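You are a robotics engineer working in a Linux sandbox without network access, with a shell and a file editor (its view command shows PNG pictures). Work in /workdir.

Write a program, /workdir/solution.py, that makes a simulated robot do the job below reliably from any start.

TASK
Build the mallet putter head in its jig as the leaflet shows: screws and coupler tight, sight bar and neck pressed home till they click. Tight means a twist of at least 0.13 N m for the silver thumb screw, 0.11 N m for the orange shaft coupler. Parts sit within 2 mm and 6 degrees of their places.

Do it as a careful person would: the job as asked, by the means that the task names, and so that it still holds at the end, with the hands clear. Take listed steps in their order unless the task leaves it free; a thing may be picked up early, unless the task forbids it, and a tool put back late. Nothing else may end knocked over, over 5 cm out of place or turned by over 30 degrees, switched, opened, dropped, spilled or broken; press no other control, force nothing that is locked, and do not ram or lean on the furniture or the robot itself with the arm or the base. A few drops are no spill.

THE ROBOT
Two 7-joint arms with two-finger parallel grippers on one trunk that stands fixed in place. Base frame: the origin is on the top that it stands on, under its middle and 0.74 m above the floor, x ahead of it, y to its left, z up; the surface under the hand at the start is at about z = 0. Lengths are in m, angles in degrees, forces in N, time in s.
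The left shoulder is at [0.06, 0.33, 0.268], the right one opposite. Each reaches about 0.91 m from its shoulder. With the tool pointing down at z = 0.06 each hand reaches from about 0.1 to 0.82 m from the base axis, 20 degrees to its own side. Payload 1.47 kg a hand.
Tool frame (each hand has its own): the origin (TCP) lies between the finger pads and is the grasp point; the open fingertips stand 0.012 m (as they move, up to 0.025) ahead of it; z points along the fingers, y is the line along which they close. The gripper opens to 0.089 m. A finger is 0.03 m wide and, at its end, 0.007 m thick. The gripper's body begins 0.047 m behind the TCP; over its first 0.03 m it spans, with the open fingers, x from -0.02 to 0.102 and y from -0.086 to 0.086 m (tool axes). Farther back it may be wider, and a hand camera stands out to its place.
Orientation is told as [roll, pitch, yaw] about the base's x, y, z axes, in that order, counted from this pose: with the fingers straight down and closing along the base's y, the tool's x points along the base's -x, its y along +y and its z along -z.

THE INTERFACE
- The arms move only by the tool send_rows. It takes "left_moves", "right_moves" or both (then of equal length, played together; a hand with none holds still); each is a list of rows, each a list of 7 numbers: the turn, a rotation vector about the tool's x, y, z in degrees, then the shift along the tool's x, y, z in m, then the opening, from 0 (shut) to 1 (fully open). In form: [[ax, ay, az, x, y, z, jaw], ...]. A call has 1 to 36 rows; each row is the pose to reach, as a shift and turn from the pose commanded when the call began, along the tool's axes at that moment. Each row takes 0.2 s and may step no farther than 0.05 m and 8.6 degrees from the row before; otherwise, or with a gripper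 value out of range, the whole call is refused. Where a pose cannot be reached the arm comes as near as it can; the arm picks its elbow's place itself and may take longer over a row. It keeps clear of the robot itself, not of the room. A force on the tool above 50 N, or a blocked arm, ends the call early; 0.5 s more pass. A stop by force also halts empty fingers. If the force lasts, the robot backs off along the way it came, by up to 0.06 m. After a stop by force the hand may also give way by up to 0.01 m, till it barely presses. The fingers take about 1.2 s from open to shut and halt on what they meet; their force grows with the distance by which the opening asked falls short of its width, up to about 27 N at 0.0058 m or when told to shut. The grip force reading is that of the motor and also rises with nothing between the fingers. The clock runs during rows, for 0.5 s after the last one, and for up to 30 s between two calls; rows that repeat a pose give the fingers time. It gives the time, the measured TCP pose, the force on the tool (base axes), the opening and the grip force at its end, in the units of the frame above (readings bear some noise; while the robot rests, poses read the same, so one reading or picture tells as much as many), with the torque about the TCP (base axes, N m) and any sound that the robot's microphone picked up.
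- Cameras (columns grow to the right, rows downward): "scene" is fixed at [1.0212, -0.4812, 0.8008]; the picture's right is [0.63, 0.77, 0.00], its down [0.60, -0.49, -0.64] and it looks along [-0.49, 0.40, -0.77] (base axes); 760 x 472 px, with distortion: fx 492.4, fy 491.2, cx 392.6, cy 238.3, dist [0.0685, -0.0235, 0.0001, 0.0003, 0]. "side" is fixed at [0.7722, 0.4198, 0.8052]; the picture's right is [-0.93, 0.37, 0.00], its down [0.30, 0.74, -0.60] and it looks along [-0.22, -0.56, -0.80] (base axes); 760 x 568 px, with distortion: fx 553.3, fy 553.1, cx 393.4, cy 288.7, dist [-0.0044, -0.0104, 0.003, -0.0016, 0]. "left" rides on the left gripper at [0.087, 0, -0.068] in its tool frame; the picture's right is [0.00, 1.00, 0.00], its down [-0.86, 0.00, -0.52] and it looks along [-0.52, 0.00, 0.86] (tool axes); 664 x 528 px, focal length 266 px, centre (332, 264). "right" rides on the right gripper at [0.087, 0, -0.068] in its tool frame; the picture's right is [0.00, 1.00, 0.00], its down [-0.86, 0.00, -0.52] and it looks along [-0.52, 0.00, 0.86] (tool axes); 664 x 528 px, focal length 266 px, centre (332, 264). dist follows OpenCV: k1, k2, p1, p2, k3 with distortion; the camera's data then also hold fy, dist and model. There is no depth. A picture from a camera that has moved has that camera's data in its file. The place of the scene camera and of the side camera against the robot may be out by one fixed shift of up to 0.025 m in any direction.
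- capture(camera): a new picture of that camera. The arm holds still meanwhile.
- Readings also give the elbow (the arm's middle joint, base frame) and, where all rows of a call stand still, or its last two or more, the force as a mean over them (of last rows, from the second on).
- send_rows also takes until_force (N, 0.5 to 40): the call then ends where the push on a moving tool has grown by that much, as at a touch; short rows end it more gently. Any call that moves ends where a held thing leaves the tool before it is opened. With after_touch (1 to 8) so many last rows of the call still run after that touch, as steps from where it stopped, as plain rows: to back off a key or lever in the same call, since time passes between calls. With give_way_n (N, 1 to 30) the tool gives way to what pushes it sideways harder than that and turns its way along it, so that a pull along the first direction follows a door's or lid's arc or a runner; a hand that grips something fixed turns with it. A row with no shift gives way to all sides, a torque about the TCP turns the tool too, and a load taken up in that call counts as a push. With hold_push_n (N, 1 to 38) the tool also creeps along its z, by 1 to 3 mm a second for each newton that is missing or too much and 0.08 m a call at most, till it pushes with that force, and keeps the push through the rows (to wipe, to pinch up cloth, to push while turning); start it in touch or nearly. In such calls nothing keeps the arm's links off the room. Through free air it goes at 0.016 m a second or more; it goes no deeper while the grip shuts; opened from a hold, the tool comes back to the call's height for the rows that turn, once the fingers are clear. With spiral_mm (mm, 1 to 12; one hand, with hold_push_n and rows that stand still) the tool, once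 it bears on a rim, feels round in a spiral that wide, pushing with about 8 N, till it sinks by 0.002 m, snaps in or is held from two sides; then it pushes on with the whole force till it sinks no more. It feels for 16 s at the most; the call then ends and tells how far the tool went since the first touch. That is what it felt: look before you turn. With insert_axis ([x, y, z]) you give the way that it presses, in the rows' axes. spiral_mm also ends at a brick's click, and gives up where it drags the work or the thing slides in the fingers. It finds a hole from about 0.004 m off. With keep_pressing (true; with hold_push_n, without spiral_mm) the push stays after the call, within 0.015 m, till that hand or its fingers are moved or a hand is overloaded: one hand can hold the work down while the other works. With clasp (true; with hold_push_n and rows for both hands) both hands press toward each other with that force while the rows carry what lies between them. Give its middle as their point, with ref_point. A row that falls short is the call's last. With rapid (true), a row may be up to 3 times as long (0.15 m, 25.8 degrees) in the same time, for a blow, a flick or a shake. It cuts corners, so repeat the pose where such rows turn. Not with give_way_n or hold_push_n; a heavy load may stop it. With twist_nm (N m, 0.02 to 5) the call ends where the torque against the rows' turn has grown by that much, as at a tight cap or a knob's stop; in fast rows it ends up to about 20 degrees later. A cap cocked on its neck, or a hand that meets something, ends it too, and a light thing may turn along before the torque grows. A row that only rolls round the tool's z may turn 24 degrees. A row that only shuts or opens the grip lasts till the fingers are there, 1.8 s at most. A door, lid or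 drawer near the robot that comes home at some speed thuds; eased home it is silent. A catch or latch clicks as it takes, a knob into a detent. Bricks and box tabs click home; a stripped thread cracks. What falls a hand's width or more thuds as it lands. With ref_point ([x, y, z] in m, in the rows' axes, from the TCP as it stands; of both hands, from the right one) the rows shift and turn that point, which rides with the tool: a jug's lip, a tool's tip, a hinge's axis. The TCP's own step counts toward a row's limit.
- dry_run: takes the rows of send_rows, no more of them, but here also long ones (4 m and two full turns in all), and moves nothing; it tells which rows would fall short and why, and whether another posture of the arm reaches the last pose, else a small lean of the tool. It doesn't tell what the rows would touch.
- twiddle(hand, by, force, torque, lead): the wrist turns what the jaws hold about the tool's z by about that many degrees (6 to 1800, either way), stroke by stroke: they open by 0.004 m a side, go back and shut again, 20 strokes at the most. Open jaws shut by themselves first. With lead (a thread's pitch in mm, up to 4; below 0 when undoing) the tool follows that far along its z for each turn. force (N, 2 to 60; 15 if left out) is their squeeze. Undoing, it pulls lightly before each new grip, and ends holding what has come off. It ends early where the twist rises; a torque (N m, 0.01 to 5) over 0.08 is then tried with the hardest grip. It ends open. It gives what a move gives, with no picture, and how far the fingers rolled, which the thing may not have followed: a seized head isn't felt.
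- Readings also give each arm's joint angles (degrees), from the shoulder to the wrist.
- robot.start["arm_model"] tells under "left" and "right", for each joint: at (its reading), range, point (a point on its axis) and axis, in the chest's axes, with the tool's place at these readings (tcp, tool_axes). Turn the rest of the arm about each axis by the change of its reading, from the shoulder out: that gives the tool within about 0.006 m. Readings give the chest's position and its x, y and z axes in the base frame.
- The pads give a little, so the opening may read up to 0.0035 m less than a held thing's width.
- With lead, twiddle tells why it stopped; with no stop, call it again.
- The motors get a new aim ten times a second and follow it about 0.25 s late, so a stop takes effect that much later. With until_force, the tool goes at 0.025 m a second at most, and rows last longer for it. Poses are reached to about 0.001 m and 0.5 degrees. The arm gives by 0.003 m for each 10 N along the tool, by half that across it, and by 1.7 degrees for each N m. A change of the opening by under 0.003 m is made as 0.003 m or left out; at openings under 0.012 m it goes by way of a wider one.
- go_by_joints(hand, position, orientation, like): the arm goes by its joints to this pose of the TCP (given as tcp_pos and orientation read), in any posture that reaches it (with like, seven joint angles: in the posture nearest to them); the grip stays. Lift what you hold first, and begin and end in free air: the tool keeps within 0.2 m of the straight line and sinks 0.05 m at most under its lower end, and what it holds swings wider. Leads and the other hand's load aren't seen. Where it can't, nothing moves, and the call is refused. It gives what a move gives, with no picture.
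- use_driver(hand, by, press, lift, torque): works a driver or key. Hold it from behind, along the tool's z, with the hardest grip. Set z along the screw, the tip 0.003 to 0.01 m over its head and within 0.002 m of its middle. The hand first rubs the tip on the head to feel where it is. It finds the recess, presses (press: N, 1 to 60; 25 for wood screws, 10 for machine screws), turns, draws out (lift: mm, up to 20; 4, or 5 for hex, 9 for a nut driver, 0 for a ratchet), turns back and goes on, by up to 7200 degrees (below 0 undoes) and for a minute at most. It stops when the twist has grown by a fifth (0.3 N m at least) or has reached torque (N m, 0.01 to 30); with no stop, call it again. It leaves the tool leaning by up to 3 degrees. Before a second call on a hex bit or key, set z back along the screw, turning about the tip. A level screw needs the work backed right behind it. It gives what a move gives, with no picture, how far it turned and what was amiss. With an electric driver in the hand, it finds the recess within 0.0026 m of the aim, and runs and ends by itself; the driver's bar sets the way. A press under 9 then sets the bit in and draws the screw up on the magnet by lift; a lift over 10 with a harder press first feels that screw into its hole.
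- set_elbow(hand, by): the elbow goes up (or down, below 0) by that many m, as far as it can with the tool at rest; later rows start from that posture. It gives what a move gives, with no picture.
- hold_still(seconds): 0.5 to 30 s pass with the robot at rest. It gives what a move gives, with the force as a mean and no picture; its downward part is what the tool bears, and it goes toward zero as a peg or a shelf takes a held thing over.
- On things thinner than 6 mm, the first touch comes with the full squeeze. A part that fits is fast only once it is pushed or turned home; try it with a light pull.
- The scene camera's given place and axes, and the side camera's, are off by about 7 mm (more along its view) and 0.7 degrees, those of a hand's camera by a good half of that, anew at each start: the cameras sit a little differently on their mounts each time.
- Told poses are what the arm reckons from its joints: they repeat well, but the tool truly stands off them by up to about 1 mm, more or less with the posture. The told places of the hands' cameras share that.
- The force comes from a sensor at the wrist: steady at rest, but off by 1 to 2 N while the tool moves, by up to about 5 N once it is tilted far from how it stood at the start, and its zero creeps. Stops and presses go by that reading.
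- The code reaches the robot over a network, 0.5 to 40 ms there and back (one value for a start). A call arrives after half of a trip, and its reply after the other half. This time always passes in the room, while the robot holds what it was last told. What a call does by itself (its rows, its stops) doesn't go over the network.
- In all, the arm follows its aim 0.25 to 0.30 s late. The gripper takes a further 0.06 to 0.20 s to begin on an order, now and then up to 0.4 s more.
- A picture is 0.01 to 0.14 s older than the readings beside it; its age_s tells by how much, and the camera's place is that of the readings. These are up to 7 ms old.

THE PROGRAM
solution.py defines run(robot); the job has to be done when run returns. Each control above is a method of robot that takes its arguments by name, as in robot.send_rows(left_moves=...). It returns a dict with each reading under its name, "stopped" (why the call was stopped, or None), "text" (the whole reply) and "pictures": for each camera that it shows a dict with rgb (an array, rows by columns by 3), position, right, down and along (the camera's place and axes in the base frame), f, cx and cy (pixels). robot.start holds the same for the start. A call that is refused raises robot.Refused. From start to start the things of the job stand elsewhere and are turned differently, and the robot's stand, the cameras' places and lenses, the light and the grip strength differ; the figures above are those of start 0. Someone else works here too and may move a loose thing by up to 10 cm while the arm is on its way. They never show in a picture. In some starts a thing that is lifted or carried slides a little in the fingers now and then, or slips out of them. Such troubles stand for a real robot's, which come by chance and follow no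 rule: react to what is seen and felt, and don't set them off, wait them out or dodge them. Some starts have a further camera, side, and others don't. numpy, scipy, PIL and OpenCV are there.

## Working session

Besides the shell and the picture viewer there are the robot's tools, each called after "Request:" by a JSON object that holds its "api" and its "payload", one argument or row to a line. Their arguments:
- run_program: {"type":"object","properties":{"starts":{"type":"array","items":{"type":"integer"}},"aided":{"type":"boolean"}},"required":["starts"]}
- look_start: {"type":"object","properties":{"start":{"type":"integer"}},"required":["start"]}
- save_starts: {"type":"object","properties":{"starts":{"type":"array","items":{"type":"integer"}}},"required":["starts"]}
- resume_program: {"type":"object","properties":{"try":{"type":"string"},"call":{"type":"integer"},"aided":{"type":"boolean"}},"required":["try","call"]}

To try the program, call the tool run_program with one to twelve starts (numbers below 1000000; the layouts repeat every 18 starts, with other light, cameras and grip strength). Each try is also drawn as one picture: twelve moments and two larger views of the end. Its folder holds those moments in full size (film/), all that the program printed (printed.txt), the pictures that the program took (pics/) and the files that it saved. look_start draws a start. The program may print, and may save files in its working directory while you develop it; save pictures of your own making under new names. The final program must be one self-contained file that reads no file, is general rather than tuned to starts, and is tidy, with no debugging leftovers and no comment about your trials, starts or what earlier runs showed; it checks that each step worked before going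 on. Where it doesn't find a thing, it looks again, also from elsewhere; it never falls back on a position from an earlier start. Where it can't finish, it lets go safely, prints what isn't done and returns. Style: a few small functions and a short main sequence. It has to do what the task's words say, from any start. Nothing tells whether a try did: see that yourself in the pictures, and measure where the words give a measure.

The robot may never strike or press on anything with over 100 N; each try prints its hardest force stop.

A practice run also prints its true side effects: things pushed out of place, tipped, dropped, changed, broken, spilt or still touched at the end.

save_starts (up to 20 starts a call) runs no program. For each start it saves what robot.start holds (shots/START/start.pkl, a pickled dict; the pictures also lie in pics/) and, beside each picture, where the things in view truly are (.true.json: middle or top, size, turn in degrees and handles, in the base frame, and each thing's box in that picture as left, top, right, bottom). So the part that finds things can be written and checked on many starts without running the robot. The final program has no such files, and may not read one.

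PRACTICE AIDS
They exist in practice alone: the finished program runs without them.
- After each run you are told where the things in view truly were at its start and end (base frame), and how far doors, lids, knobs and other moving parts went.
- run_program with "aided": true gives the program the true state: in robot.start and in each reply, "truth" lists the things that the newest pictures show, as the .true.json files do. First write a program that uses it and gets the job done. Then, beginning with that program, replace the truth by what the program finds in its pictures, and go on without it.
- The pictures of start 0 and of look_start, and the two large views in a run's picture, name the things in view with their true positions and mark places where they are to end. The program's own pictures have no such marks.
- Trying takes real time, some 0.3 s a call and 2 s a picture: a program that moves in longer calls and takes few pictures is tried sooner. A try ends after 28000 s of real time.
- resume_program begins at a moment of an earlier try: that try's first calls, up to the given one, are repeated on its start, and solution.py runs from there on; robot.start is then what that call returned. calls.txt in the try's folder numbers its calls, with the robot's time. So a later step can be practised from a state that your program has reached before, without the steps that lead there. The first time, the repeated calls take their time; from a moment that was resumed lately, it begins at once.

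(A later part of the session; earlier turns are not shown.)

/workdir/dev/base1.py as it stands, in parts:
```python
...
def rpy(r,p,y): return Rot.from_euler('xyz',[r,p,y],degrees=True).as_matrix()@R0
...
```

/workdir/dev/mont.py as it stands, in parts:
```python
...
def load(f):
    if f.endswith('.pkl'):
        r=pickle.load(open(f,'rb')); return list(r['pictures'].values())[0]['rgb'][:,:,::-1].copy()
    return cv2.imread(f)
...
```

View /workdir/v/a.png

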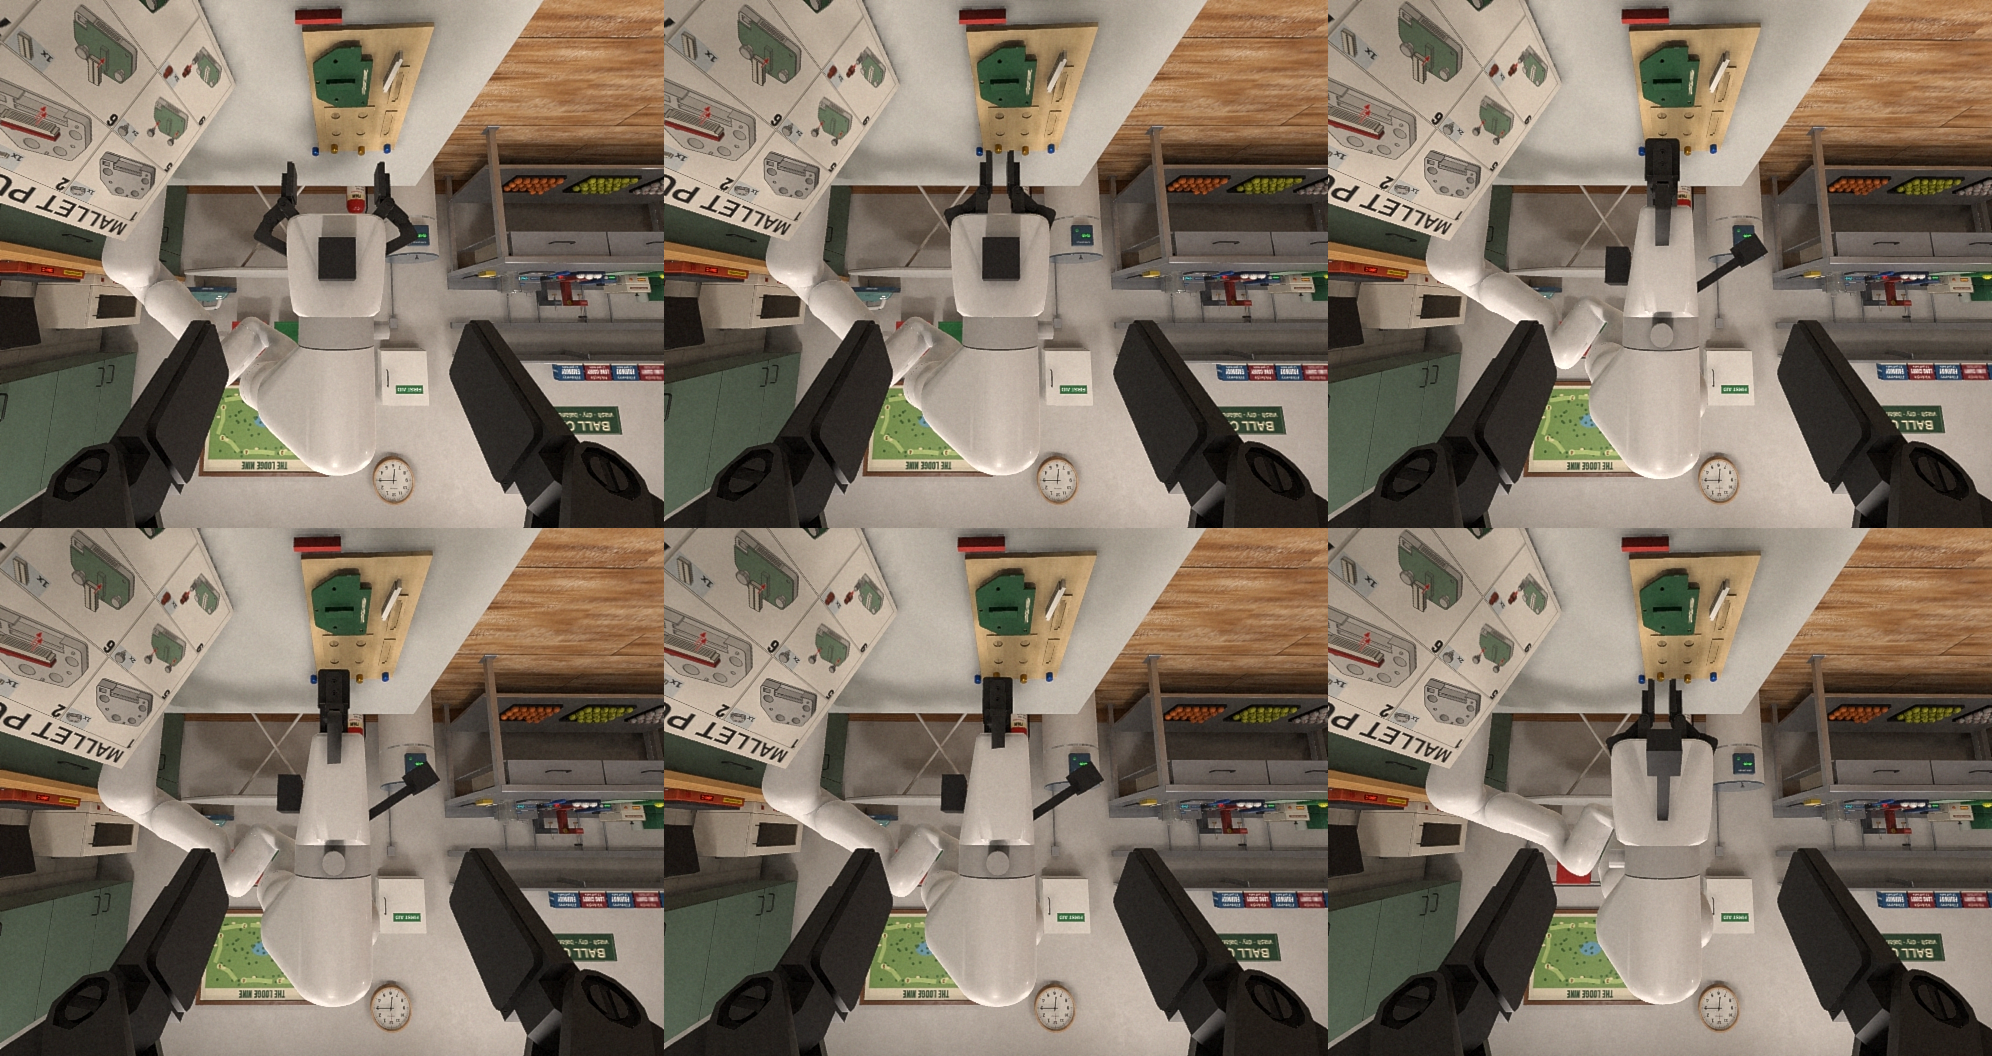

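```bash
cd /workdir; cat > dev/ba0.py <<'EOF'
import pickle,numpy as np,cv2,sys,itertools
from scipy.spatial.transform import Rotation as Rot
from scipy.optimize import least_squares
sys.path.insert(0,'dev')
from base1 import rpy
def T(R=np.eye(3),p=(0,0,0)):
    M=np.eye(4); M[:3,:3]=R; M[:3,3]=p; return M
def exp(x): return T(Rot.from_rotvec(x[3:]).as_matrix(),x[:3])
def loadv(f):
    r=pickle.load(open(f,'rb')); h=list(r['pictures'])[0]; c=r['pictures'][h]
    v=dict(rgb=c['rgb'],C=T(np.c_[c['right'],c['down'],c['along']],c['position']),name=f)
    if 'state' in r:
        s=r['state']; v['tool']=T(rpy(*s[h+'_orientation']),s[h+'_tcp_pos']); v['state']=s
    return v
f=265.7
def proj(C,P):
    q=(P-C[:3,3])@C[:3,:3]; return q[...,:2]/q[...,2:]*f+[332,264]
def ortho(v,C,z,x0,x1,y0,y1,s):
    xs=np.arange(x0,x1,s); ys=np.arange(y0,y1,s)
    X,Y=np.meshgrid(xs,ys,indexing='ij'); uv=proj(C,np.dstack([X,Y,X*0+z])).astype(np.float32)
    return cv2.remap(v['rgb'][:,:,::-1],uv[...,0]-.5,uv[...,1]-.5,cv2.INTER_CUBIC)
if __name__=='__main__':
    V=[loadv(f'runs/004_start2/jl{k}.pkl') for k in range(10)]
    ims=[ortho(v,v['C'],0.032,0.45,0.61,0.0,0.18,0.0004) for v in V[:8]]
    cv2.imwrite('v/a.png',np.vstack([np.hstack(ims[:4]),np.hstack(ims[4:])]))
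EOF
python3 dev/ba0.py
```

```text
(no output)
```

View /workdir/v/a.png

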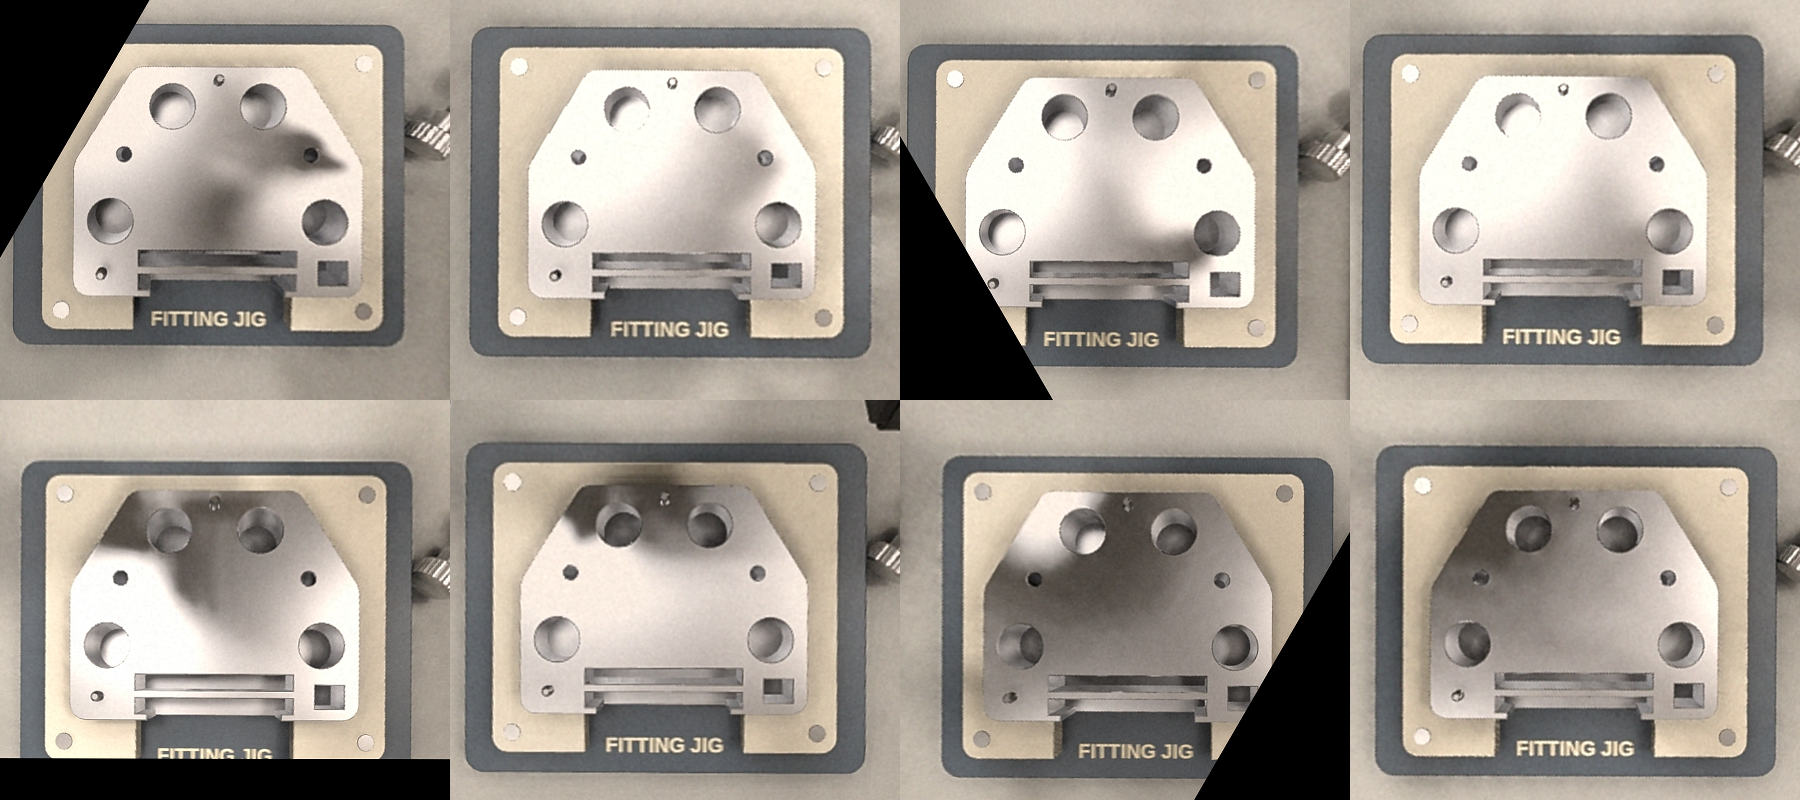

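```bash
cd /workdir; cat > dev/ba1.py <<'EOF'
import sys; sys.path.insert(0,'dev')
from ba0 import *
N=None
O=[[(172,105),(263,105),(110,220),(325,221),(124,154),(311,155),N,(364,63),(61,310),(364,311)],
[(177,108),(267,109),(114,223),(328,224),(128,157),(315,158),(68,66),(374,67),(67,316),(373,317)],
[(164,116),(255,117),(102,232),(316,233),(115,165),(304,165),(55,78),(357,79),N,(356,327)],
[(167,115),(258,116),(105,230),(319,231),(119,163),(307,164),(60,73),(366,74),(59,323),(365,324)],
[(169,129),(260,130),(106,245),(321,245),(121,177),(308,178),(65,94),(367,95),(63,340),(365,342)],
[(168,124),(259,125),(106,238),(320,240),(120,172),(307,173),(62,82),(368,83),(61,332),(367,333)],
[(182,130),(273,131),(120,245),(335,246),(135,179),(322,180),(82,92),(384,93),(81,338),(383,339)],
[(178,128),(269,128),(116,243),(330,244),(131,177),(318,177),(72,86),(378,87),(72,336),(378,337)]]
V=[loadv(f'runs/004_start2/jl{k}.pkl') for k in range(10)]
obs=[(i,j,proj(V[i]['C'],np.array([0.45+o[1]*4e-4,o[0]*4e-4,0.032]))) for i in range(8) for j,o in enumerate(O[i]) if o]
P0=np.array([[0.45+o[1]*4e-4,o[0]*4e-4,0.03] for o in O[3]])
M=T(np.array([[0,1,0],[-.8558,0,-.5173],[-.5173,0,.8558]]).T,[0.087,0,-0.068])
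for mode in ('tool','cam'):
    def cam(v,x): return (v['C'] if mode=='cam' else v['tool']@M)@exp(x[:6])
    def res(x):
        P=x[6:].reshape(-1,3); return np.concatenate([proj(cam(V[i],x),P[j])-uv for i,j,uv in obs]+[x[:3]/0.01,x[3:6]/0.02])
    s=least_squares(res,np.r_[np.zeros(6),P0.ravel()])
    print(mode,s.fun.std(),s.x[:3]*1e3,np.degrees(s.x[3:6])); print(((s.x[6:].reshape(-1,3)-[.53,.09,0])*1e3).round(1))
EOF
python3 dev/ba1.py
```

```text
tool 0.44847388837590607 [-3.18623687  0.91179736 10.54153919] [0.07130964 0.04765675 0.05050413]
[[-31.6 -17.8  29.5]
 [-31.4  16.8  29.1]
 [ 12.2 -41.6  29.1]
 [ 12.5  40.1  29.1]
 [-13.2 -36.2  29. ]
 [-12.8  35.1  29.4]
 [-50.7 -62.3  19.2]
 [-50.2  61.6  19.1]
 [ 50.4 -62.5  19.9]
 [ 51.2  61.2  18.8]]
cam 0.4075750621933172 [-3.2909416   1.0552353   9.92594737] [0.09094592 0.03626757 0.12452271]
[[-31.2 -18.1  31.4]
 [-31.   16.3  31. ]
 [ 12.4 -41.8  31. ]
 [ 12.8  39.5  31. ]
 [-12.9 -36.4  30.9]
 [-12.4  34.6  31.3]
 [-50.1 -62.2  21.5]
 [-49.6  61.   21. ]
 [ 50.5 -62.9  21.6]
 [ 51.4  60.5  20.8]]
```

```bash
cd /workdir; mkdir -p src; cat > src/a_head.py <<'EOF'
"""Builds the mallet putter head in its jig.

Every thing has a small solid model whose edges are fitted to the hand cameras' pictures. A part that lies on its
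side or upside down is turned by passing it from hand to hand. Lengths are in mm, angles in degrees, and poses are
4 x 4 matrices in the base frame unless a name says otherwise.
"""
import itertools

import cv2
import numpy as np
from scipy.spatial import cKDTree
from scipy.spatial.transform import Rotation

inv, norm = np.linalg.inv, np.linalg.norm


class Failed(Exception):
    """A step that did not work."""


# ---------------------------------------------------------------------------------------------------------- poses

def pose(at=(0, 0, 0), turn=(0, 0, 0)):
    """The pose with this origin and rotation vector."""
    T = np.eye(4)
    T[:3, :3] = cv2.Rodrigues(np.radians(np.array(turn, float)))[0]
    T[:3, 3] = at
    return T


def shift(x=0.0, y=0.0, z=0.0):
    return pose((x, y, z))


def spin(x=0.0, y=0.0, z=0.0):
    return pose(turn=(x, y, z))


def turn_of(T):
    return Rotation.from_matrix(T[:3, :3]).as_rotvec(degrees=True)


def moved(T, points):
    return points @ T[:3, :3].T + T[:3, 3]


def placed(T, at):
    """The same orientation with its origin somewhere else."""
    T = T.copy()
    T[:3, 3] = at
    return T


def unit(v):
    return v / (norm(v, axis=-1, keepdims=True) + 1e-12)


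def angle(a, b):
    return np.degrees(np.arccos(np.clip(unit(np.asarray(a, float)) @ unit(np.asarray(b, float)), -1, 1)))


DOWN = spin(y=180)

EOF
cat > src/b_shape.py <<'EOF'

# --------------------------------------------------------------------------------------------------------- shapes

def disc(diameter, x=0.0, y=0.0):
    a = np.radians(np.arange(0, 360, 9))
    return np.c_[x + diameter / 2 * np.cos(a), y + diameter / 2 * np.sin(a)]


def rect(x0, x1, y0, y1):
    return np.array([(x0, y0), (x1, y0), (x1, y1), (x0, y1)], float)


def rounded(outline, radius):
    """An anticlockwise outline with its outer corners rounded."""
    outline, points = np.array(outline, float), []
    for a, b, c in zip(np.roll(outline, 1, 0), outline, np.roll(outline, -1, 0)):
        start = np.arctan2(*(b - a)[::-1]) - np.pi / 2
        sweep = (np.arctan2(*(c - b)[::-1]) - np.pi / 2 - start) % (2 * np.pi)
        arc = start + np.linspace(0, sweep, 7)
        centre = b - radius / np.cos(sweep / 2) * np.array([np.cos(arc[3]), np.sin(arc[3])])
        points += list(centre + radius * np.c_[np.cos(arc), np.sin(arc)]) if sweep < np.pi else [b]
    return np.array(points)


def prism_edges(outline, z0, z1, step):
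    """Samples of an upright prism's edges as rows of point, direction, two face normals and a 'smooth' flag."""
    rows, up = [], np.array([0, 0, 1.0])
    corners = np.c_[outline, np.zeros(len(outline))]
    sides = np.roll(corners, -1, 0) - corners
    normals = np.cross(unit(sides), up)
    ends = np.cumsum(norm(sides, axis=1))
    for s in np.arange(step / 2, ends[-1], step):
        k = np.searchsorted(ends, s)
        point = corners[k] + sides[k] - unit(sides[k]) * (ends[k] - s)
        rows += [[*(point + up * z), *unit(sides[k]), *normals[k], *(up * way), 0] for z, way in ((z0, -1), (z1, 1))]
    count = int((z1 - z0) / step + 0.5)
    for corner, before, after in zip(corners, np.roll(normals, 1, 0), normals):
        for z in z0 + (np.arange(count) + 0.5) * (z1 - z0) / max(count, 1):
            rows.append([*(corner + up * z), *up, *before, *after, before @ after > 0.9])
    return np.array(rows)


class Shape:
    """Upright prisms (outline, z0, z1) less the cuts. Marks (points, step across) are lines printed on a face."""
    CELL = 0.5

    def __init__(self, solids, cuts=(), marks=(), step=1.5):
        corners = np.array([(*p, z) for outline, *zs in solids for p in outline for z in zs])
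        self.low, self.high = corners.min(0), corners.max(0)
        self.centre, self.radius = (self.low + self.high) / 2, norm(self.high - self.low) / 2
        self.corners = corners
        self.cells = np.zeros(np.ceil((self.high - self.low) / self.CELL).astype(int) + 4, bool)
        for fill, prisms in ((True, solids), (False, cuts)):
            for prism in prisms:
                self._paint(fill, *prism)
        rows = [self._real_edges(prism_edges(*prism, step)) for prism in (*solids, *cuts)]
        for (start, end), normal in marks:
            along = np.subtract(end, start)
            rows.append([[*point, *unit(along), *normal, *normal, 0, *normal]
                         for point in np.linspace(start, end, int(norm(along) / step) + 2)])
        rows = np.vstack(rows)
        self.points, self.along, self.face1, self.face2, self.smooth, self.out = np.split(rows, [3, 6, 9, 12, 13], 1)
        self.smooth = self.smooth[:, 0] > 0
        inner = self.cells.copy()
        for axis, way in itertools.product(range(3), (-1, 1)):
            inner &= np.roll(self.cells, way, axis)
        skin = (np.argwhere(self.cells & ~inner) - 1.5) * self.CELL + self.low
        self.skin = skin[np.unique(np.floor(skin / (1.5 * step)) @ [1e6, 1e3, 1], return_index=True)[1]]

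    def _paint(self, fill, outline, z0, z1):
        mask = np.zeros((self.cells.shape[0] * 4, self.cells.shape[1] * 4), np.uint8)
        cv2.fillPoly(mask, [np.int32(((outline - self.low[:2]) / self.CELL + 2) * 4)[:, ::-1].copy()], 1)
        k0, k1 = (max(round((z - self.low[2]) / self.CELL) + 2, 0) for z in (z0, z1))
        self.cells[mask[2::4, 2::4] > 0, k0:k1] = fill

    def _real_edges(self, rows):
        """Keeps the samples that lie on an edge of the whole solid, and adds the direction in which air lies."""
        point, _, a, b, smooth = np.split(rows, [3, 6, 9, 12], 1)
        ways = np.array([a + b, a - b, b - a, -a - b])
        free = ~self.holds(point + 0.8 * ways)
        out = (ways * free[..., None]).sum(0)
        real = np.where(smooth[:, 0] > 0, free[0] & ~free[3], free.sum(0) % 2 == 1)
        return np.c_[rows, np.where(smooth > 0, a, unit(out))][real]

    def holds(self, points):
        index = np.clip((points - self.low) / self.CELL + 2, 0, np.array(self.cells.shape) - 1).astype(int)
        return self.cells[index[..., 0], index[..., 1], index[..., 2]]

    def hides(self, points, eye):
        """Which of these points the solid hides from the eye, all in the shape's own frame."""
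        ways = unit(eye - points)
        nearest = ((self.centre - points) * ways).sum(1)
        test = np.flatnonzero(norm(points + ways * nearest[:, None] - self.centre, axis=1) < self.radius)
        first = np.maximum(nearest[test] - self.radius, 0)
        steps = first[:, None] + np.linspace(0.15, 1, 20) ** 2 * min(2 * self.radius, 80)
        hidden = np.zeros(len(points), bool)
        hidden[test] = self.holds(points[test, None] + ways[test, None] * steps[..., None]).any(1)
        return hidden

    def seen_from(self, eye):
        """The indices of the edge samples that show from a point of the shape's own frame."""
        ways = eye - self.points
        front1, front2 = (ways * self.face1).sum(1) > 0, (ways * self.face2).sum(1) > 0
        index = np.flatnonzero(np.where(self.smooth, front1 != front2, (unit(ways) * self.out).sum(1) > -0.7))
        return index[~self.hides(self.points[index] + 0.5 * self.out[index], eye)]

EOF
cat > src/d_vision.py <<'EOF'

# --------------------------------------------------------------------------------------------------------- seeing

class Picture:
    """A hand camera's picture, with the tool's pose and the grippers that may stand in the way."""

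    def __init__(self, data, tool, mount, grippers=()):
        self.tool, self.mount, self.grippers = tool, mount, grippers
        self.f, self.centre = data['f'], np.array([data['cx'], data['cy']]) - 0.5
        self.rgb = cv2.GaussianBlur(data['rgb'].astype(np.float32), (0, 0), 0.7)
        self.size = np.array(self.rgb.shape[1::-1])
        tone = self.rgb / (0.5 * cv2.GaussianBlur(self.rgb.mean(2), (0, 0), 3)[..., None] + 60)
        self.gx, self.gy = (cv2.Sobel(tone, cv2.CV_32F, *way, scale=1 / 8) for way in ((1, 0), (0, 1)))
        self.noise = float(np.median(norm(self.gx[:300], axis=2)))

    @property
    def camera(self):
        return self.tool @ self.mount

    def pixels(self, points):
        """Where points of the camera's frame show."""
        return points[..., :2] / np.maximum(points[..., 2:], 1) * self.f + self.centre

    def covers(self, points):
        """Which points of the base frame lie in the picture with no gripper in front of them."""
        pixels = self.pixels(moved(inv(self.camera), points))
        seen = ((pixels > 3) & (pixels < self.size - 4)).all(1)
        for tool, boxes in self.grippers:
            seen &= ~boxes_hide(boxes, moved(inv(tool), points), moved(inv(tool), self.camera[:3, 3]))
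        return seen

    def outline(self, shape, in_camera, others=()):
        """The shape's visible edge samples: their indices, pixels and normals in the picture."""
        index = shape.seen_from(inv(in_camera)[:3, 3])
        world = moved(self.camera @ in_camera, shape.points[index] + 0.5 * shape.out[index])
        keep = self.covers(world)
        for other, T in others:
            keep &= ~other.hides(moved(inv(T), world), moved(inv(T), self.camera[:3, 3]))
        index = index[keep]
        points = moved(in_camera, shape.points[index])
        pixels = self.pixels(points)
        along = self.pixels(points + shape.along[index] @ in_camera[:3, :3].T) - pixels
        keep = norm(along, axis=1) * points[:, 2] / self.f > 0.3
        return index[keep], pixels[keep], unit(along[keep]) @ [[0, 1], [-1, 0]]

    def edge_strength(self, pixels, normals):
        """How sharply the colour changes across the given normals, at pixels of shape (samples, offsets, 2)."""
        gx, gy = (sample(g, pixels) for g in (self.gx, self.gy))
        nx, ny = normals[:, None, None, 0], normals[:, None, None, 1]
        across, along = norm(gx * nx + gy * ny, axis=2), norm(gy * nx - gx * ny, axis=2)
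        return np.maximum(across - along - self.noise, 0)

    def nearest_edges(self, pixels, normals, reach):
        """For each sample, how far along its normal the best edge lies and how clear it is (0 to 1)."""
        offsets = np.arange(-reach - 1, reach + 1.1, 0.5)
        strength = self.edge_strength(pixels[:, None] + normals[:, None] * offsets[:, None], normals)
        before, middle, after = strength[:, :-2], strength[:, 1:-1], strength[:, 2:]
        clear = middle / (middle + 0.02) * ((middle >= before) & (middle > after))
        best = np.arange(len(pixels)), np.argmax(clear * np.exp(-(offsets[1:-1] / reach) ** 2), 1)
        fine = (before[best] - after[best]) / (2 * (before + after - 2 * middle)[best] - 1e-9)
        return offsets[1:-1][best[1]] + 0.5 * np.clip(fine, -1, 1), clear[best]


def sample(image, pixels):
    pixels = pixels.astype(np.float32)
    return cv2.remap(image, pixels[..., 0], pixels[..., 1], cv2.INTER_LINEAR)


def boxes_hide(boxes, points, eye):
    """Which points lie behind one of the boxes (rows of low and high corner), seen from the eye."""
    ways = (eye - points)[:, None] + 1e-9
    a, b = (boxes[:, 0] - points[:, None]) / ways, (boxes[:, 1] - points[:, None]) / ways
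    enter, leave = np.minimum(a, b).max(2), np.maximum(a, b).min(2)
    return ((enter < leave) & (leave > 0.02) & (leave < 0.9)).any(1)


def adjust(sights, spread, reaches=(6, 4, 3, 2, 1.5, 1.5)):
    """Fits parameters, each zero give or take its spread, so that shapes' edges fall on the pictures' edges.

    sights(x) lists (picture, shape, the shape's pose in the camera's frame, the things that may hide it).
    Returns the parameters and the share of the edges that was found, for each sight.
    """
    spread = np.array(spread, float)
    x, nudge = np.zeros(len(spread)), np.eye(len(spread)) * 0.01
    for reach in reaches:
        nudged = [sights(x + d) for d in nudge]
        slopes, misses, weights = [], [], []
        for k, (picture, shape, T, others) in enumerate(sights(x)):
            index, pixels, normals = picture.outline(shape, T, others)
            miss, clear = picture.nearest_edges(pixels, normals, reach) if len(index) else (np.zeros(0),) * 2
            ends = np.array([picture.pixels(moved(s[k][2], shape.points[index])) for s in nudged])
            slopes.append(((ends - pixels) * normals).sum(2).T * 100)
            misses.append(miss)
            weights.append(clear)
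        J, miss, clear = np.vstack(slopes), np.concatenate(misses), np.concatenate(weights)
        step = np.zeros(len(x))
        for scale in (1, 0.5, 0.3, 0.3):
            weight = clear / (1 + ((miss - J @ step) / (scale * reach)) ** 2) ** 2 / reach ** 2
            step = np.linalg.solve(J.T * weight @ J + np.diag(spread ** -2), J.T * weight @ miss - x / spread ** 2)
        x = x + step
    found = [clear * np.exp(-((miss - J @ step) / 0.9) ** 2) for J, miss, clear in zip(slopes, misses, weights)]
    return x, found

EOF
cat > dev/tk.py <<'EOF'
# dev toolkit: loads src/*.py into one namespace
import glob,pickle,sys
for _f in sorted(glob.glob('/workdir/src/[a-y]_*.py')): exec(compile(open(_f).read(),_f,'exec'))
def rpyT(o,p): 
    T=np.eye(4); T[:3,:3]=Rotation.from_euler('xyz',o,degrees=True).as_matrix(); T=T@DOWN; T[:3,3]=np.array(p)*1e3; return T
M0=placed(spin(y=-31.15)@spin(z=90),(87,0,-68))
def camT(c):
    C=np.eye(4); U,_,Vt=np.linalg.svd(np.c_[c['right'],c['down'],c['along']]); C[:3,:3]=U@Vt; C[:3,3]=np.array(c['position'])*1e3; return C
def loadp(f,mode='tool'):
    r=pickle.load(open(f,'rb')); h=list(r['pictures'])[0]; c=r['pictures'][h]
    C=camT(c); tool=C@inv(M0); told=tool
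    if 'state' in r:
        s=r['state']; told=rpyT(s[h+'_orientation'],s[h+'_tcp_pos'])
        if mode=='tool': tool=told
    g=[(tool,gripper_boxes(88.7))] if 'gripper_boxes' in globals() else []
    p=Picture(c,tool,M0.copy(),g); p.raw=c['rgb']; p.told=told; p.toldcam=C; p.state=r.get('state'); p.name=f; return p
def draw(p,items,scale=3,crop=None,pad=25):
    img=cv2.resize(p.raw[:,:,::-1],None,fx=scale,fy=scale,interpolation=cv2.INTER_CUBIC); allp=[]
    for it in items:
        shape,T=it[:2]
        idx,px,n=p.outline(shape,inv(p.camera)@T,it[2] if len(it)>2 else ()); allp.append(px)
        for u in (px+.5)*scale-.5: cv2.circle(img,tuple(np.int32(np.round(u*16))),12,(255,0,255),-1,cv2.LINE_AA,4)
    if crop:
        c=(p.pixels(moved(inv(p.camera)@items[0][1],items[0][0].centre))*scale).astype(int); r=int(crop*scale)
        img=cv2.getRectSubPix(img,(2*r,2*r),(float(c[0]),float(c[1])))
    return img
def ortho(p,T,x0,x1,y0,y1,s):
    X,Y=np.meshgrid(np.arange(x0,x1,s),np.arange(y0,y1,s),indexing='ij'); P=moved(T,np.dstack([X,Y,X*0]))
    uv=p.pixels(moved(inv(p.camera),P)).astype(np.float32)
    im=cv2.remap(p.raw[:,:,::-1].copy(),uv[...,0],uv[...,1],cv2.INTER_CUBIC).astype(np.float32)
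    im[~p.covers(P.reshape(-1,3)).reshape(X.shape)]=np.nan
    return im
def grid(im,x0,y0,s,g=5):
    im=np.ascontiguousarray(np.nan_to_num(im).clip(0,255).astype(np.uint8)); ov=im.copy()
    for x in np.arange(np.ceil(x0/g)*g,x0+im.shape[0]*s,g):
        r=int(round((x-x0)/s)); ov[min(r,im.shape[0]-1)]=(0,0,255); cv2.putText(im,f'{x:g}',(0,r),0,.4,(0,160,0),1)
    for y in np.arange(np.ceil(y0/g)*g,y0+im.shape[1]*s,g):
        c=int(round((y-y0)/s)); ov[:,min(c,im.shape[1]-1)]=(0,0,255); cv2.putText(im,f'{y:g}',(c,12),0,.4,(0,160,0),1)
    return cv2.addWeighted(im,.75,ov,.25,0)
def mont(ims,cols,out='/workdir/v/a.png'):
    h=max(i.shape[0] for i in ims); w=max(i.shape[1] for i in ims)
    ims=[cv2.copyMakeBorder(i,0,h-i.shape[0],0,w-i.shape[1],0) for i in ims]
    while len(ims)%cols: ims.append(ims[0]*0)
    cv2.imwrite(out,np.vstack([np.hstack(ims[k:k+cols]) for k in range(0,len(ims),cols)]))
np.set_printoptions(precision=2,suppress=True,linewidth=160)
EOF
cat > dev/g1.py <<'EOF'
exec(open('/workdir/dev/tk.py').read())
import time
t=time.time()
body=rounded([(40,-54),(40,54),(-9,54),(-46,32),(-46,-32),(-9,-54)],5)
J=Shape([(rounded(rect(-70,70,-85,85),8),0,8),(rounded(rect(-58,58,-70,70),5),8,20),(body,20,30)],
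  [(disc(17,x,y),14,30) for x,y in ((-32,-17),(-32,17),(12,-41),(12,41))]+[(disc(5.5,-13,y),14,30) for y in (-36,36)]+[(rect(40,60,-30,30),8,20)])
print(time.time()-t,len(J.points))
P=[loadp(f'runs/004_start2/jl{k}.pkl') for k in range(10)]
for p in P: p.mount=M0@pose((-3.2,.9,10.5))
T0=shift(530,89.3,-.8)
Ts=[]
for p in P:
    x,f=adjust(lambda x:[(p,J,inv(p.camera)@T0@pose(x[:3],x[3:]),())],[5]*3+[2]*3); print(x,f[0].mean()); Ts.append(T0@pose(x[:3],x[3:]))
print(time.time()-t)
im=np.nanmedian([ortho(p,T@shift(z=30),-55,50,-62,62,.08) for p,T in zip(P,Ts)],0)
cv2.imwrite('v/a.png',grid(im,-55,-62,.08))
mont([draw(P[k],[(J,Ts[k])],2.2,200) for k in (1,6)],2,'v/b.png')
EOF
python3 dev/g1.py
```

```text
0.09671497344970703 2926
[ 0.74  0.19  2.06  0.82 -0.52 -0.42] 0.5132588186761579
[ 0.96  0.33  3.66 -0.11  0.33 -0.29] 0.5278453399157979
[ 0.37  0.12  1.81  0.39  1.69 -0.51] 0.48955576029788445
[ 0.74  0.13  2.23 -0.65 -0.19 -0.14] 0.49817167780695654
[ 0.15  0.29  0.98  0.82  1.77 -0.76] 0.46698473712608685
[ 0.14  0.23  4.01 -0.04  0.59 -0.28] 0.5372698643165441
[ 0.34  0.38  2.24 -0.67  0.31 -0.24] 0.5037918697872935
[ 0.21 -0.18  3.18 -0.31  0.42 -0.35] 0.5078565667237332
[ 0.13  0.02  2.72 -0.35 -0.4  -0.26] 0.527753156950083
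[ 0.05 -0.09  4.09  0.13  0.3  -0.16] 0.5332789025234341
0.5531680583953857
```

View /workdir/v/a.png

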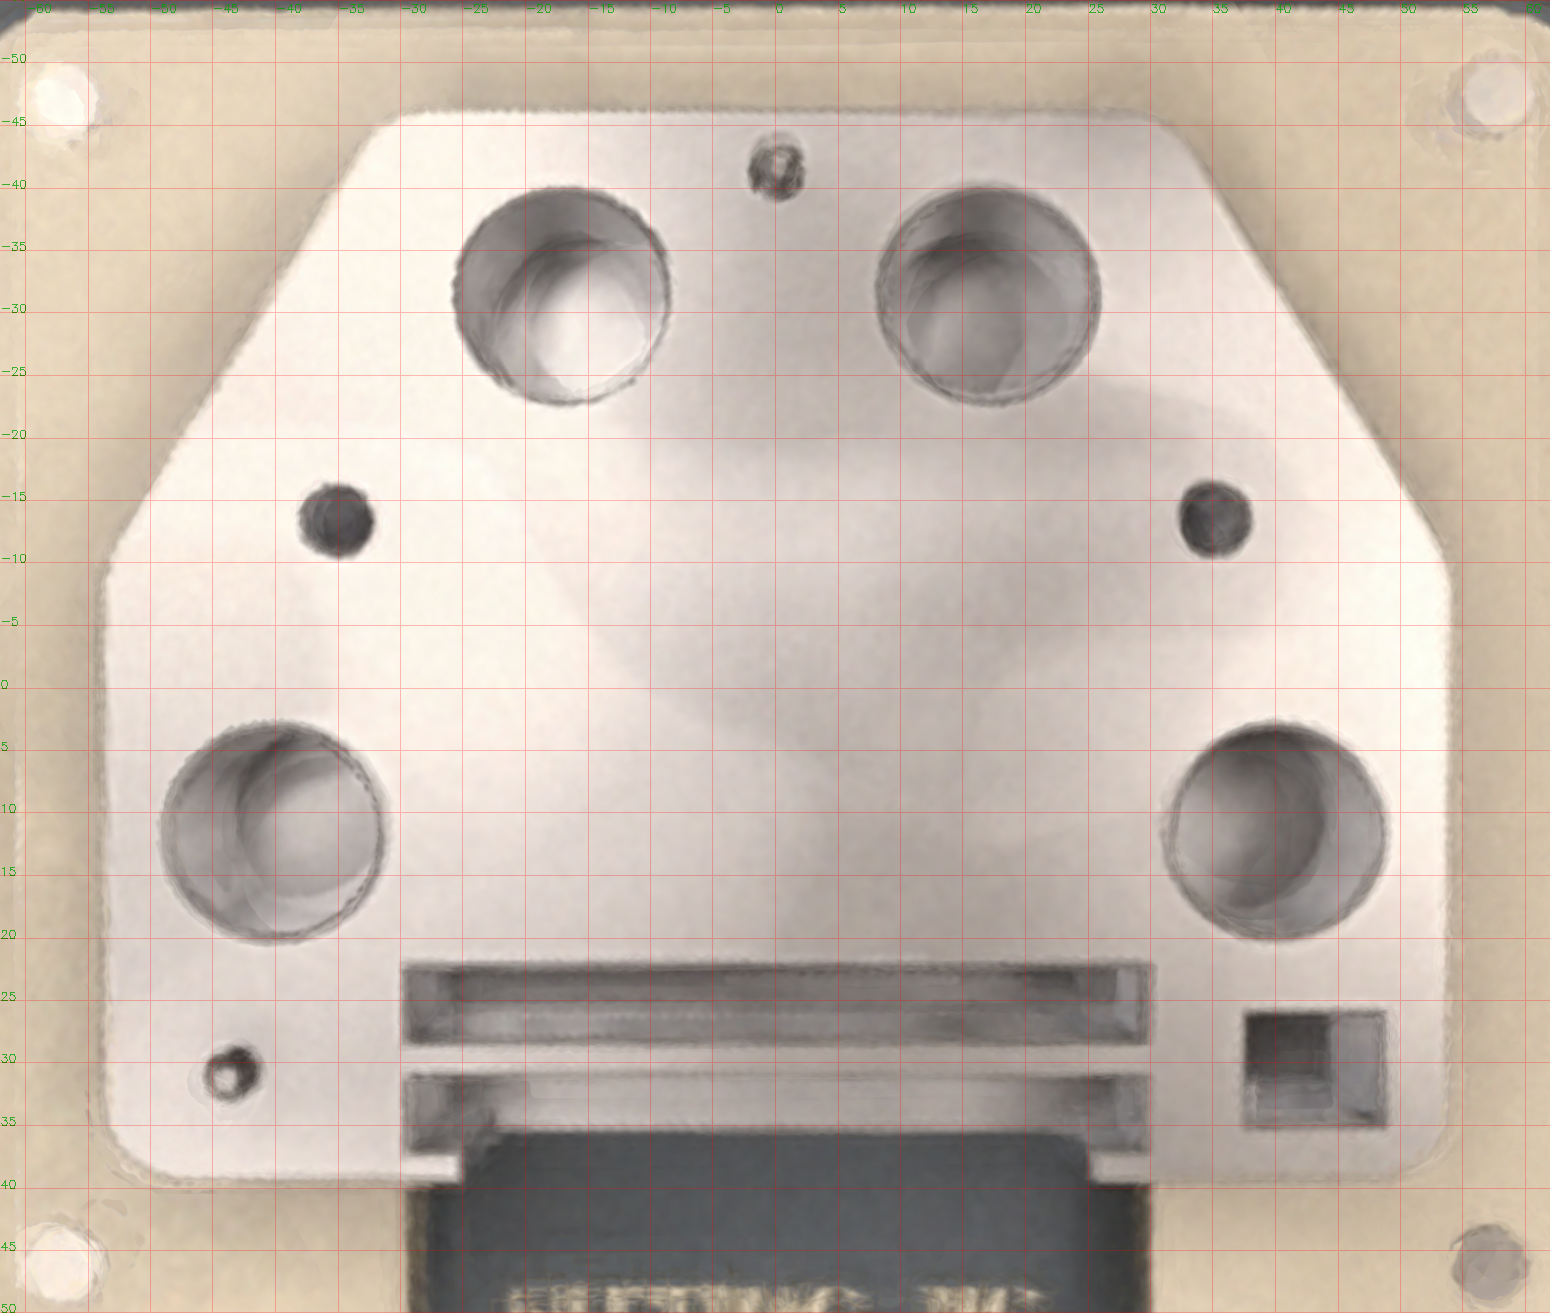

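View /workdir/v/b.png

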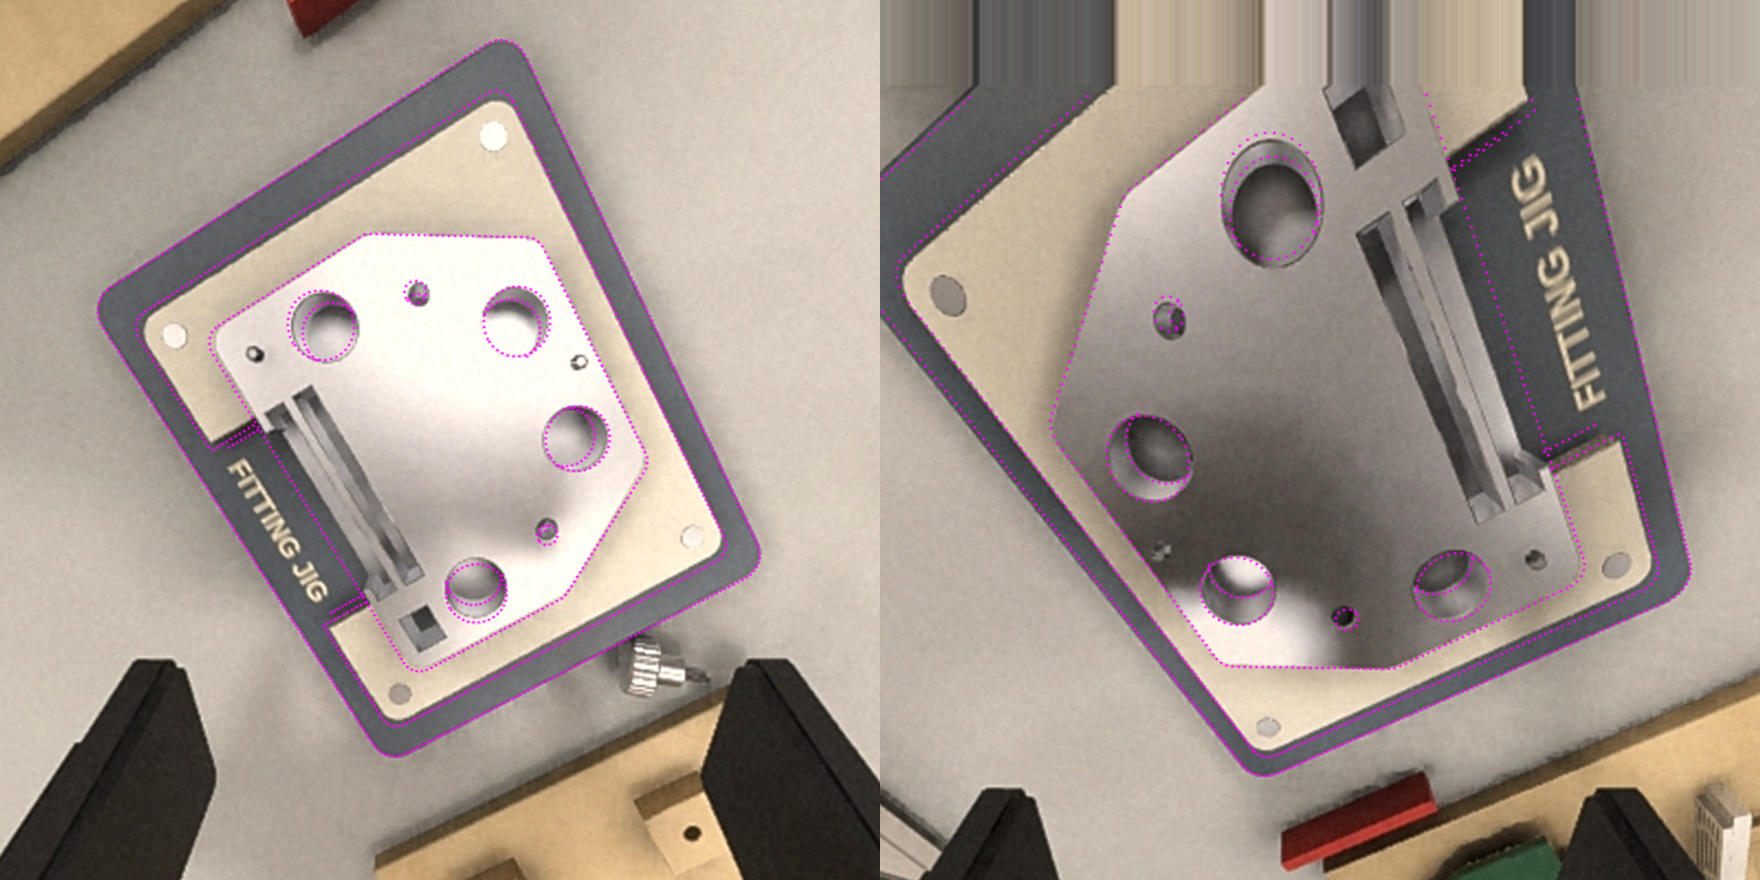

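```bash
cd /workdir; cat >> dev/tk.py <<'EOF'
def fitdims(build,dims,views,spread=(3,3,3,2,2,2),reaches=(5,4,3,2,1.5,1.5,1.5),groups=None,dspread=1.5,others=None):
    """views: list of (picture, T). groups: pose index per view (shared correction). Returns dims, poses."""
    names=list(dims); d0=np.array([dims[n] for n in names],float); d=d0.copy()
    groups=list(range(len(views))) if groups is None else groups; G=max(groups)+1
    X=np.zeros((G,6)); spread=np.array(spread,float)
    for reach in reaches:
        S=build(**dict(zip(names,d))); key=lambda s:np.c_[s.points,5*s.along,3*s.face1,3*s.face2]
        D=[]
        for k in range(len(d)):
            S2=build(**dict(zip(names,d+np.eye(len(d))[k]*.1))); dist,j=cKDTree(key(S2)).query(key(S)); e=S2.points[j]-S.points
            e-=S.along*(e*S.along).sum(1,keepdims=True); e[norm(e,axis=1)>.25]=0; e[norm(e,axis=1)<.02]=0; D.append(e/.1)
        Js,ms,ws=[],[],[]
        for n,((p,T),g) in enumerate(zip(views,groups)):
            f=lambda x:inv(p.camera)@T@pose(x[:3],x[3:]); A=f(X[g])
            idx,px,nn=p.outline(S,A,others[n] if others else ())
            if not len(idx): continue
            m,w=p.nearest_edges(px,nn,reach); J=np.zeros((len(idx),len(d)+6*G))
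            for k in range(len(d)): J[:,k]=((p.pixels(moved(A,S.points[idx]+.01*D[k][idx]))-px)*nn).sum(1)*100
            for k in range(6): J[:,len(d)+6*g+k]=((p.pixels(moved(f(X[g]+np.eye(6)[k]*.01),S.points[idx]))-px)*nn).sum(1)*100
            Js.append(J); ms.append(m); ws.append(w)
        J,m,c=np.vstack(Js),np.concatenate(ms),np.concatenate(ws); sp=np.r_[np.full(len(d),dspread),np.tile(spread,G)]; x=np.r_[d-d0,X.ravel()]; st=0*x
        for sc in (1,.5,.3,.3):
            w=c/(1+((m-J@st)/(sc*reach))**2)**2/reach**2
            H=J.T*w@J+np.diag(sp**-2); st=np.linalg.solve(H,J.T*w@m-x/sp**2)
        d=d+st[:len(d)]; X=X+st[len(d):].reshape(G,6)
    sd=np.sqrt(np.diag(inv(H)))
    print('found',(c*np.exp(-((m-J@st)/.9)**2)).mean().round(3),' '.join(f'{n}={v:.2f}({s:.2f})' for n,v,s in zip(names,d,sd)))
    return dict(zip(names,d)),[T@pose(X[g,:3],X[g,3:]) for (p,T),g in zip(views,groups)],X
EOF
cat > dev/g2.py <<'EOF'
exec(open('/workdir/dev/tk.py').read())
def build(zb,bx,by,zc,cx,cy,nt,yr,xs,ax,ay,gx,gy,pd,sx,sy,sd,d0,d1,dy,i0,i1,iy,n0,n1,m0,m1,dx_,dy_,zf,p1,p2x,p2y):
    body=rounded([(40,-54),(40,54),(xs,54),(-46,yr),(-46,-yr),(xs,-54)],5)
    return Shape([(rounded(rect(-bx,bx,-by,by),8),0,zb),(rounded(rect(-cx,cx,-cy,cy),5),zb,zc),(body,zc,30),(disc(4,p1,0),30,34.5),(disc(4,p2x,p2y),30,34.5)],
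  [(disc(pd,x,y),zf,30) for x,y in ((ax,-ay),(ax,ay),(gx,-gy),(gx,gy))]+[(disc(sd,sx,y),14,30) for y in (-sy,sy)]+[(rect(40,70,-nt,nt),zb,zc)]
  +[(rect(d0,d1,-dy,dy),zf,30),(rect(i0,i1,-dy,dy),zf,30),(rect(i1-1,41,-iy,iy),zf,30),(rect(n0,n1,m0,m1),14,30)]+[(disc(6,a*dx_,b*dy_),zc-.6,zc) for a in(1,-1) for b in (1,-1)])
dims=dict(zb=10,bx=70,by=85,zc=20,cx=58,cy=70,nt=32,yr=32,xs=-10,ax=-31,ay=17,gx=12,gy=40,pd=17.5,sx=-13,sy=35,sd=5.8,d0=22.3,d1=29,dy=30,i0=31.3,i1=37.7,iy=25.2,n0=26.2,n1=35.6,m0=37.3,m1=48.8,dx_=50,dy_=62,zf=14,p1=-41,p2x=31,p2y=-43)
P=[loadp(f'runs/004_start2/jl{k}.pkl') for k in range(10)]
for p in P: p.mount=M0@pose((-3.2,.9,10.5))
V=[(p,shift(530,89.3,0)) for p in P]
Q=[loadp(f'runs/002_start0/j{k}.pkl') for k in (0,2,3)]
S=build(**dims)
for p in Q:
    x,f=adjust(lambda x:[(p,S,inv(p.camera)@shift(530,-60,0)@pose(x[:3],x[3:]),())],[5]*3+[1]*3,(14,12,10,8,6,4,3,2)); print(x,f[0].mean()); V.append((p,shift(530,-60,0)@pose(x[:3],x[3:])))
d,Ts,X=fitdims(build,dims,V); print(X)
S=build(**d)
mont([draw(V[k][0],[(S,Ts[k])],2.4,190) for k in (4,10)],2,'v/b.png')
EOF
python3 dev/g2.py
```

```text
[ 4.88 -3.51  4.48  0.22 -0.28  0.07] 0.5695734568485066
[-2.46 -3.37  3.68 -0.32 -0.24  0.02] 0.567057074388907
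[-2.75  3.    4.49 -0.48  0.22  0.14] 0.5468719337254176
found 0.734 zb=9.44(0.09) bx=70.12(0.04) by=85.17(0.05) zc=19.11(0.11) cx=58.26(0.05) cy=69.25(0.06) nt=32.10(0.06) yr=31.22(0.09) xs=-9.70(0.14) ax=-31.09(0.06) ay=17.07(0.05) gx=12.09(0.05) gy=40.18(0.05) pd=17.54(0.05) sx=-13.12(0.09) sy=35.13(0.08) sd=5.60(0.13) d0=22.64(0.05) d1=29.05(0.05) dy=29.98(0.06) i0=31.37(0.06) i1=37.91(0.09) iy=25.23(0.18) n0=26.44(0.09) n1=35.82(0.10) m0=37.54(0.11) m1=48.96(0.10) dx_=50.00(1.50) dy_=62.00(1.50) zf=12.80(0.19) p1=-40.66(0.17) p2x=31.19(0.10) p2y=-43.42(0.11)
[[ 0.53 -0.12  1.25 -0.02 -0.2  -0.3 ]
 [ 0.68  0.24  1.23  0.06 -0.21 -0.21]
 [ 0.47  0.03  1.4   0.15 -0.14 -0.26]
 [ 0.6   0.51  1.37  0.21 -0.14 -0.22]
 [ 0.67  0.12  1.24  0.19  0.03 -0.31]
 [-0.07  0.12  1.53  0.18  0.2  -0.24]
 [-0.    0.44  0.92  0.05  0.16 -0.32]
 [-0.08  0.18  1.46 -0.03  0.23 -0.28]
 [-0.17  0.38  1.28 -0.16  0.08 -0.23]
 [-0.16  0.13  1.66 -0.19  0.05 -0.26]
 [-0.09 -0.01  0.29  0.01  0.11 -0.01]
 [ 0.01 -0.44  0.48  0.2   0.02  0.08]
 [ 0.11  0.14  0.22 -0.02 -0.15 -0.01]]
```

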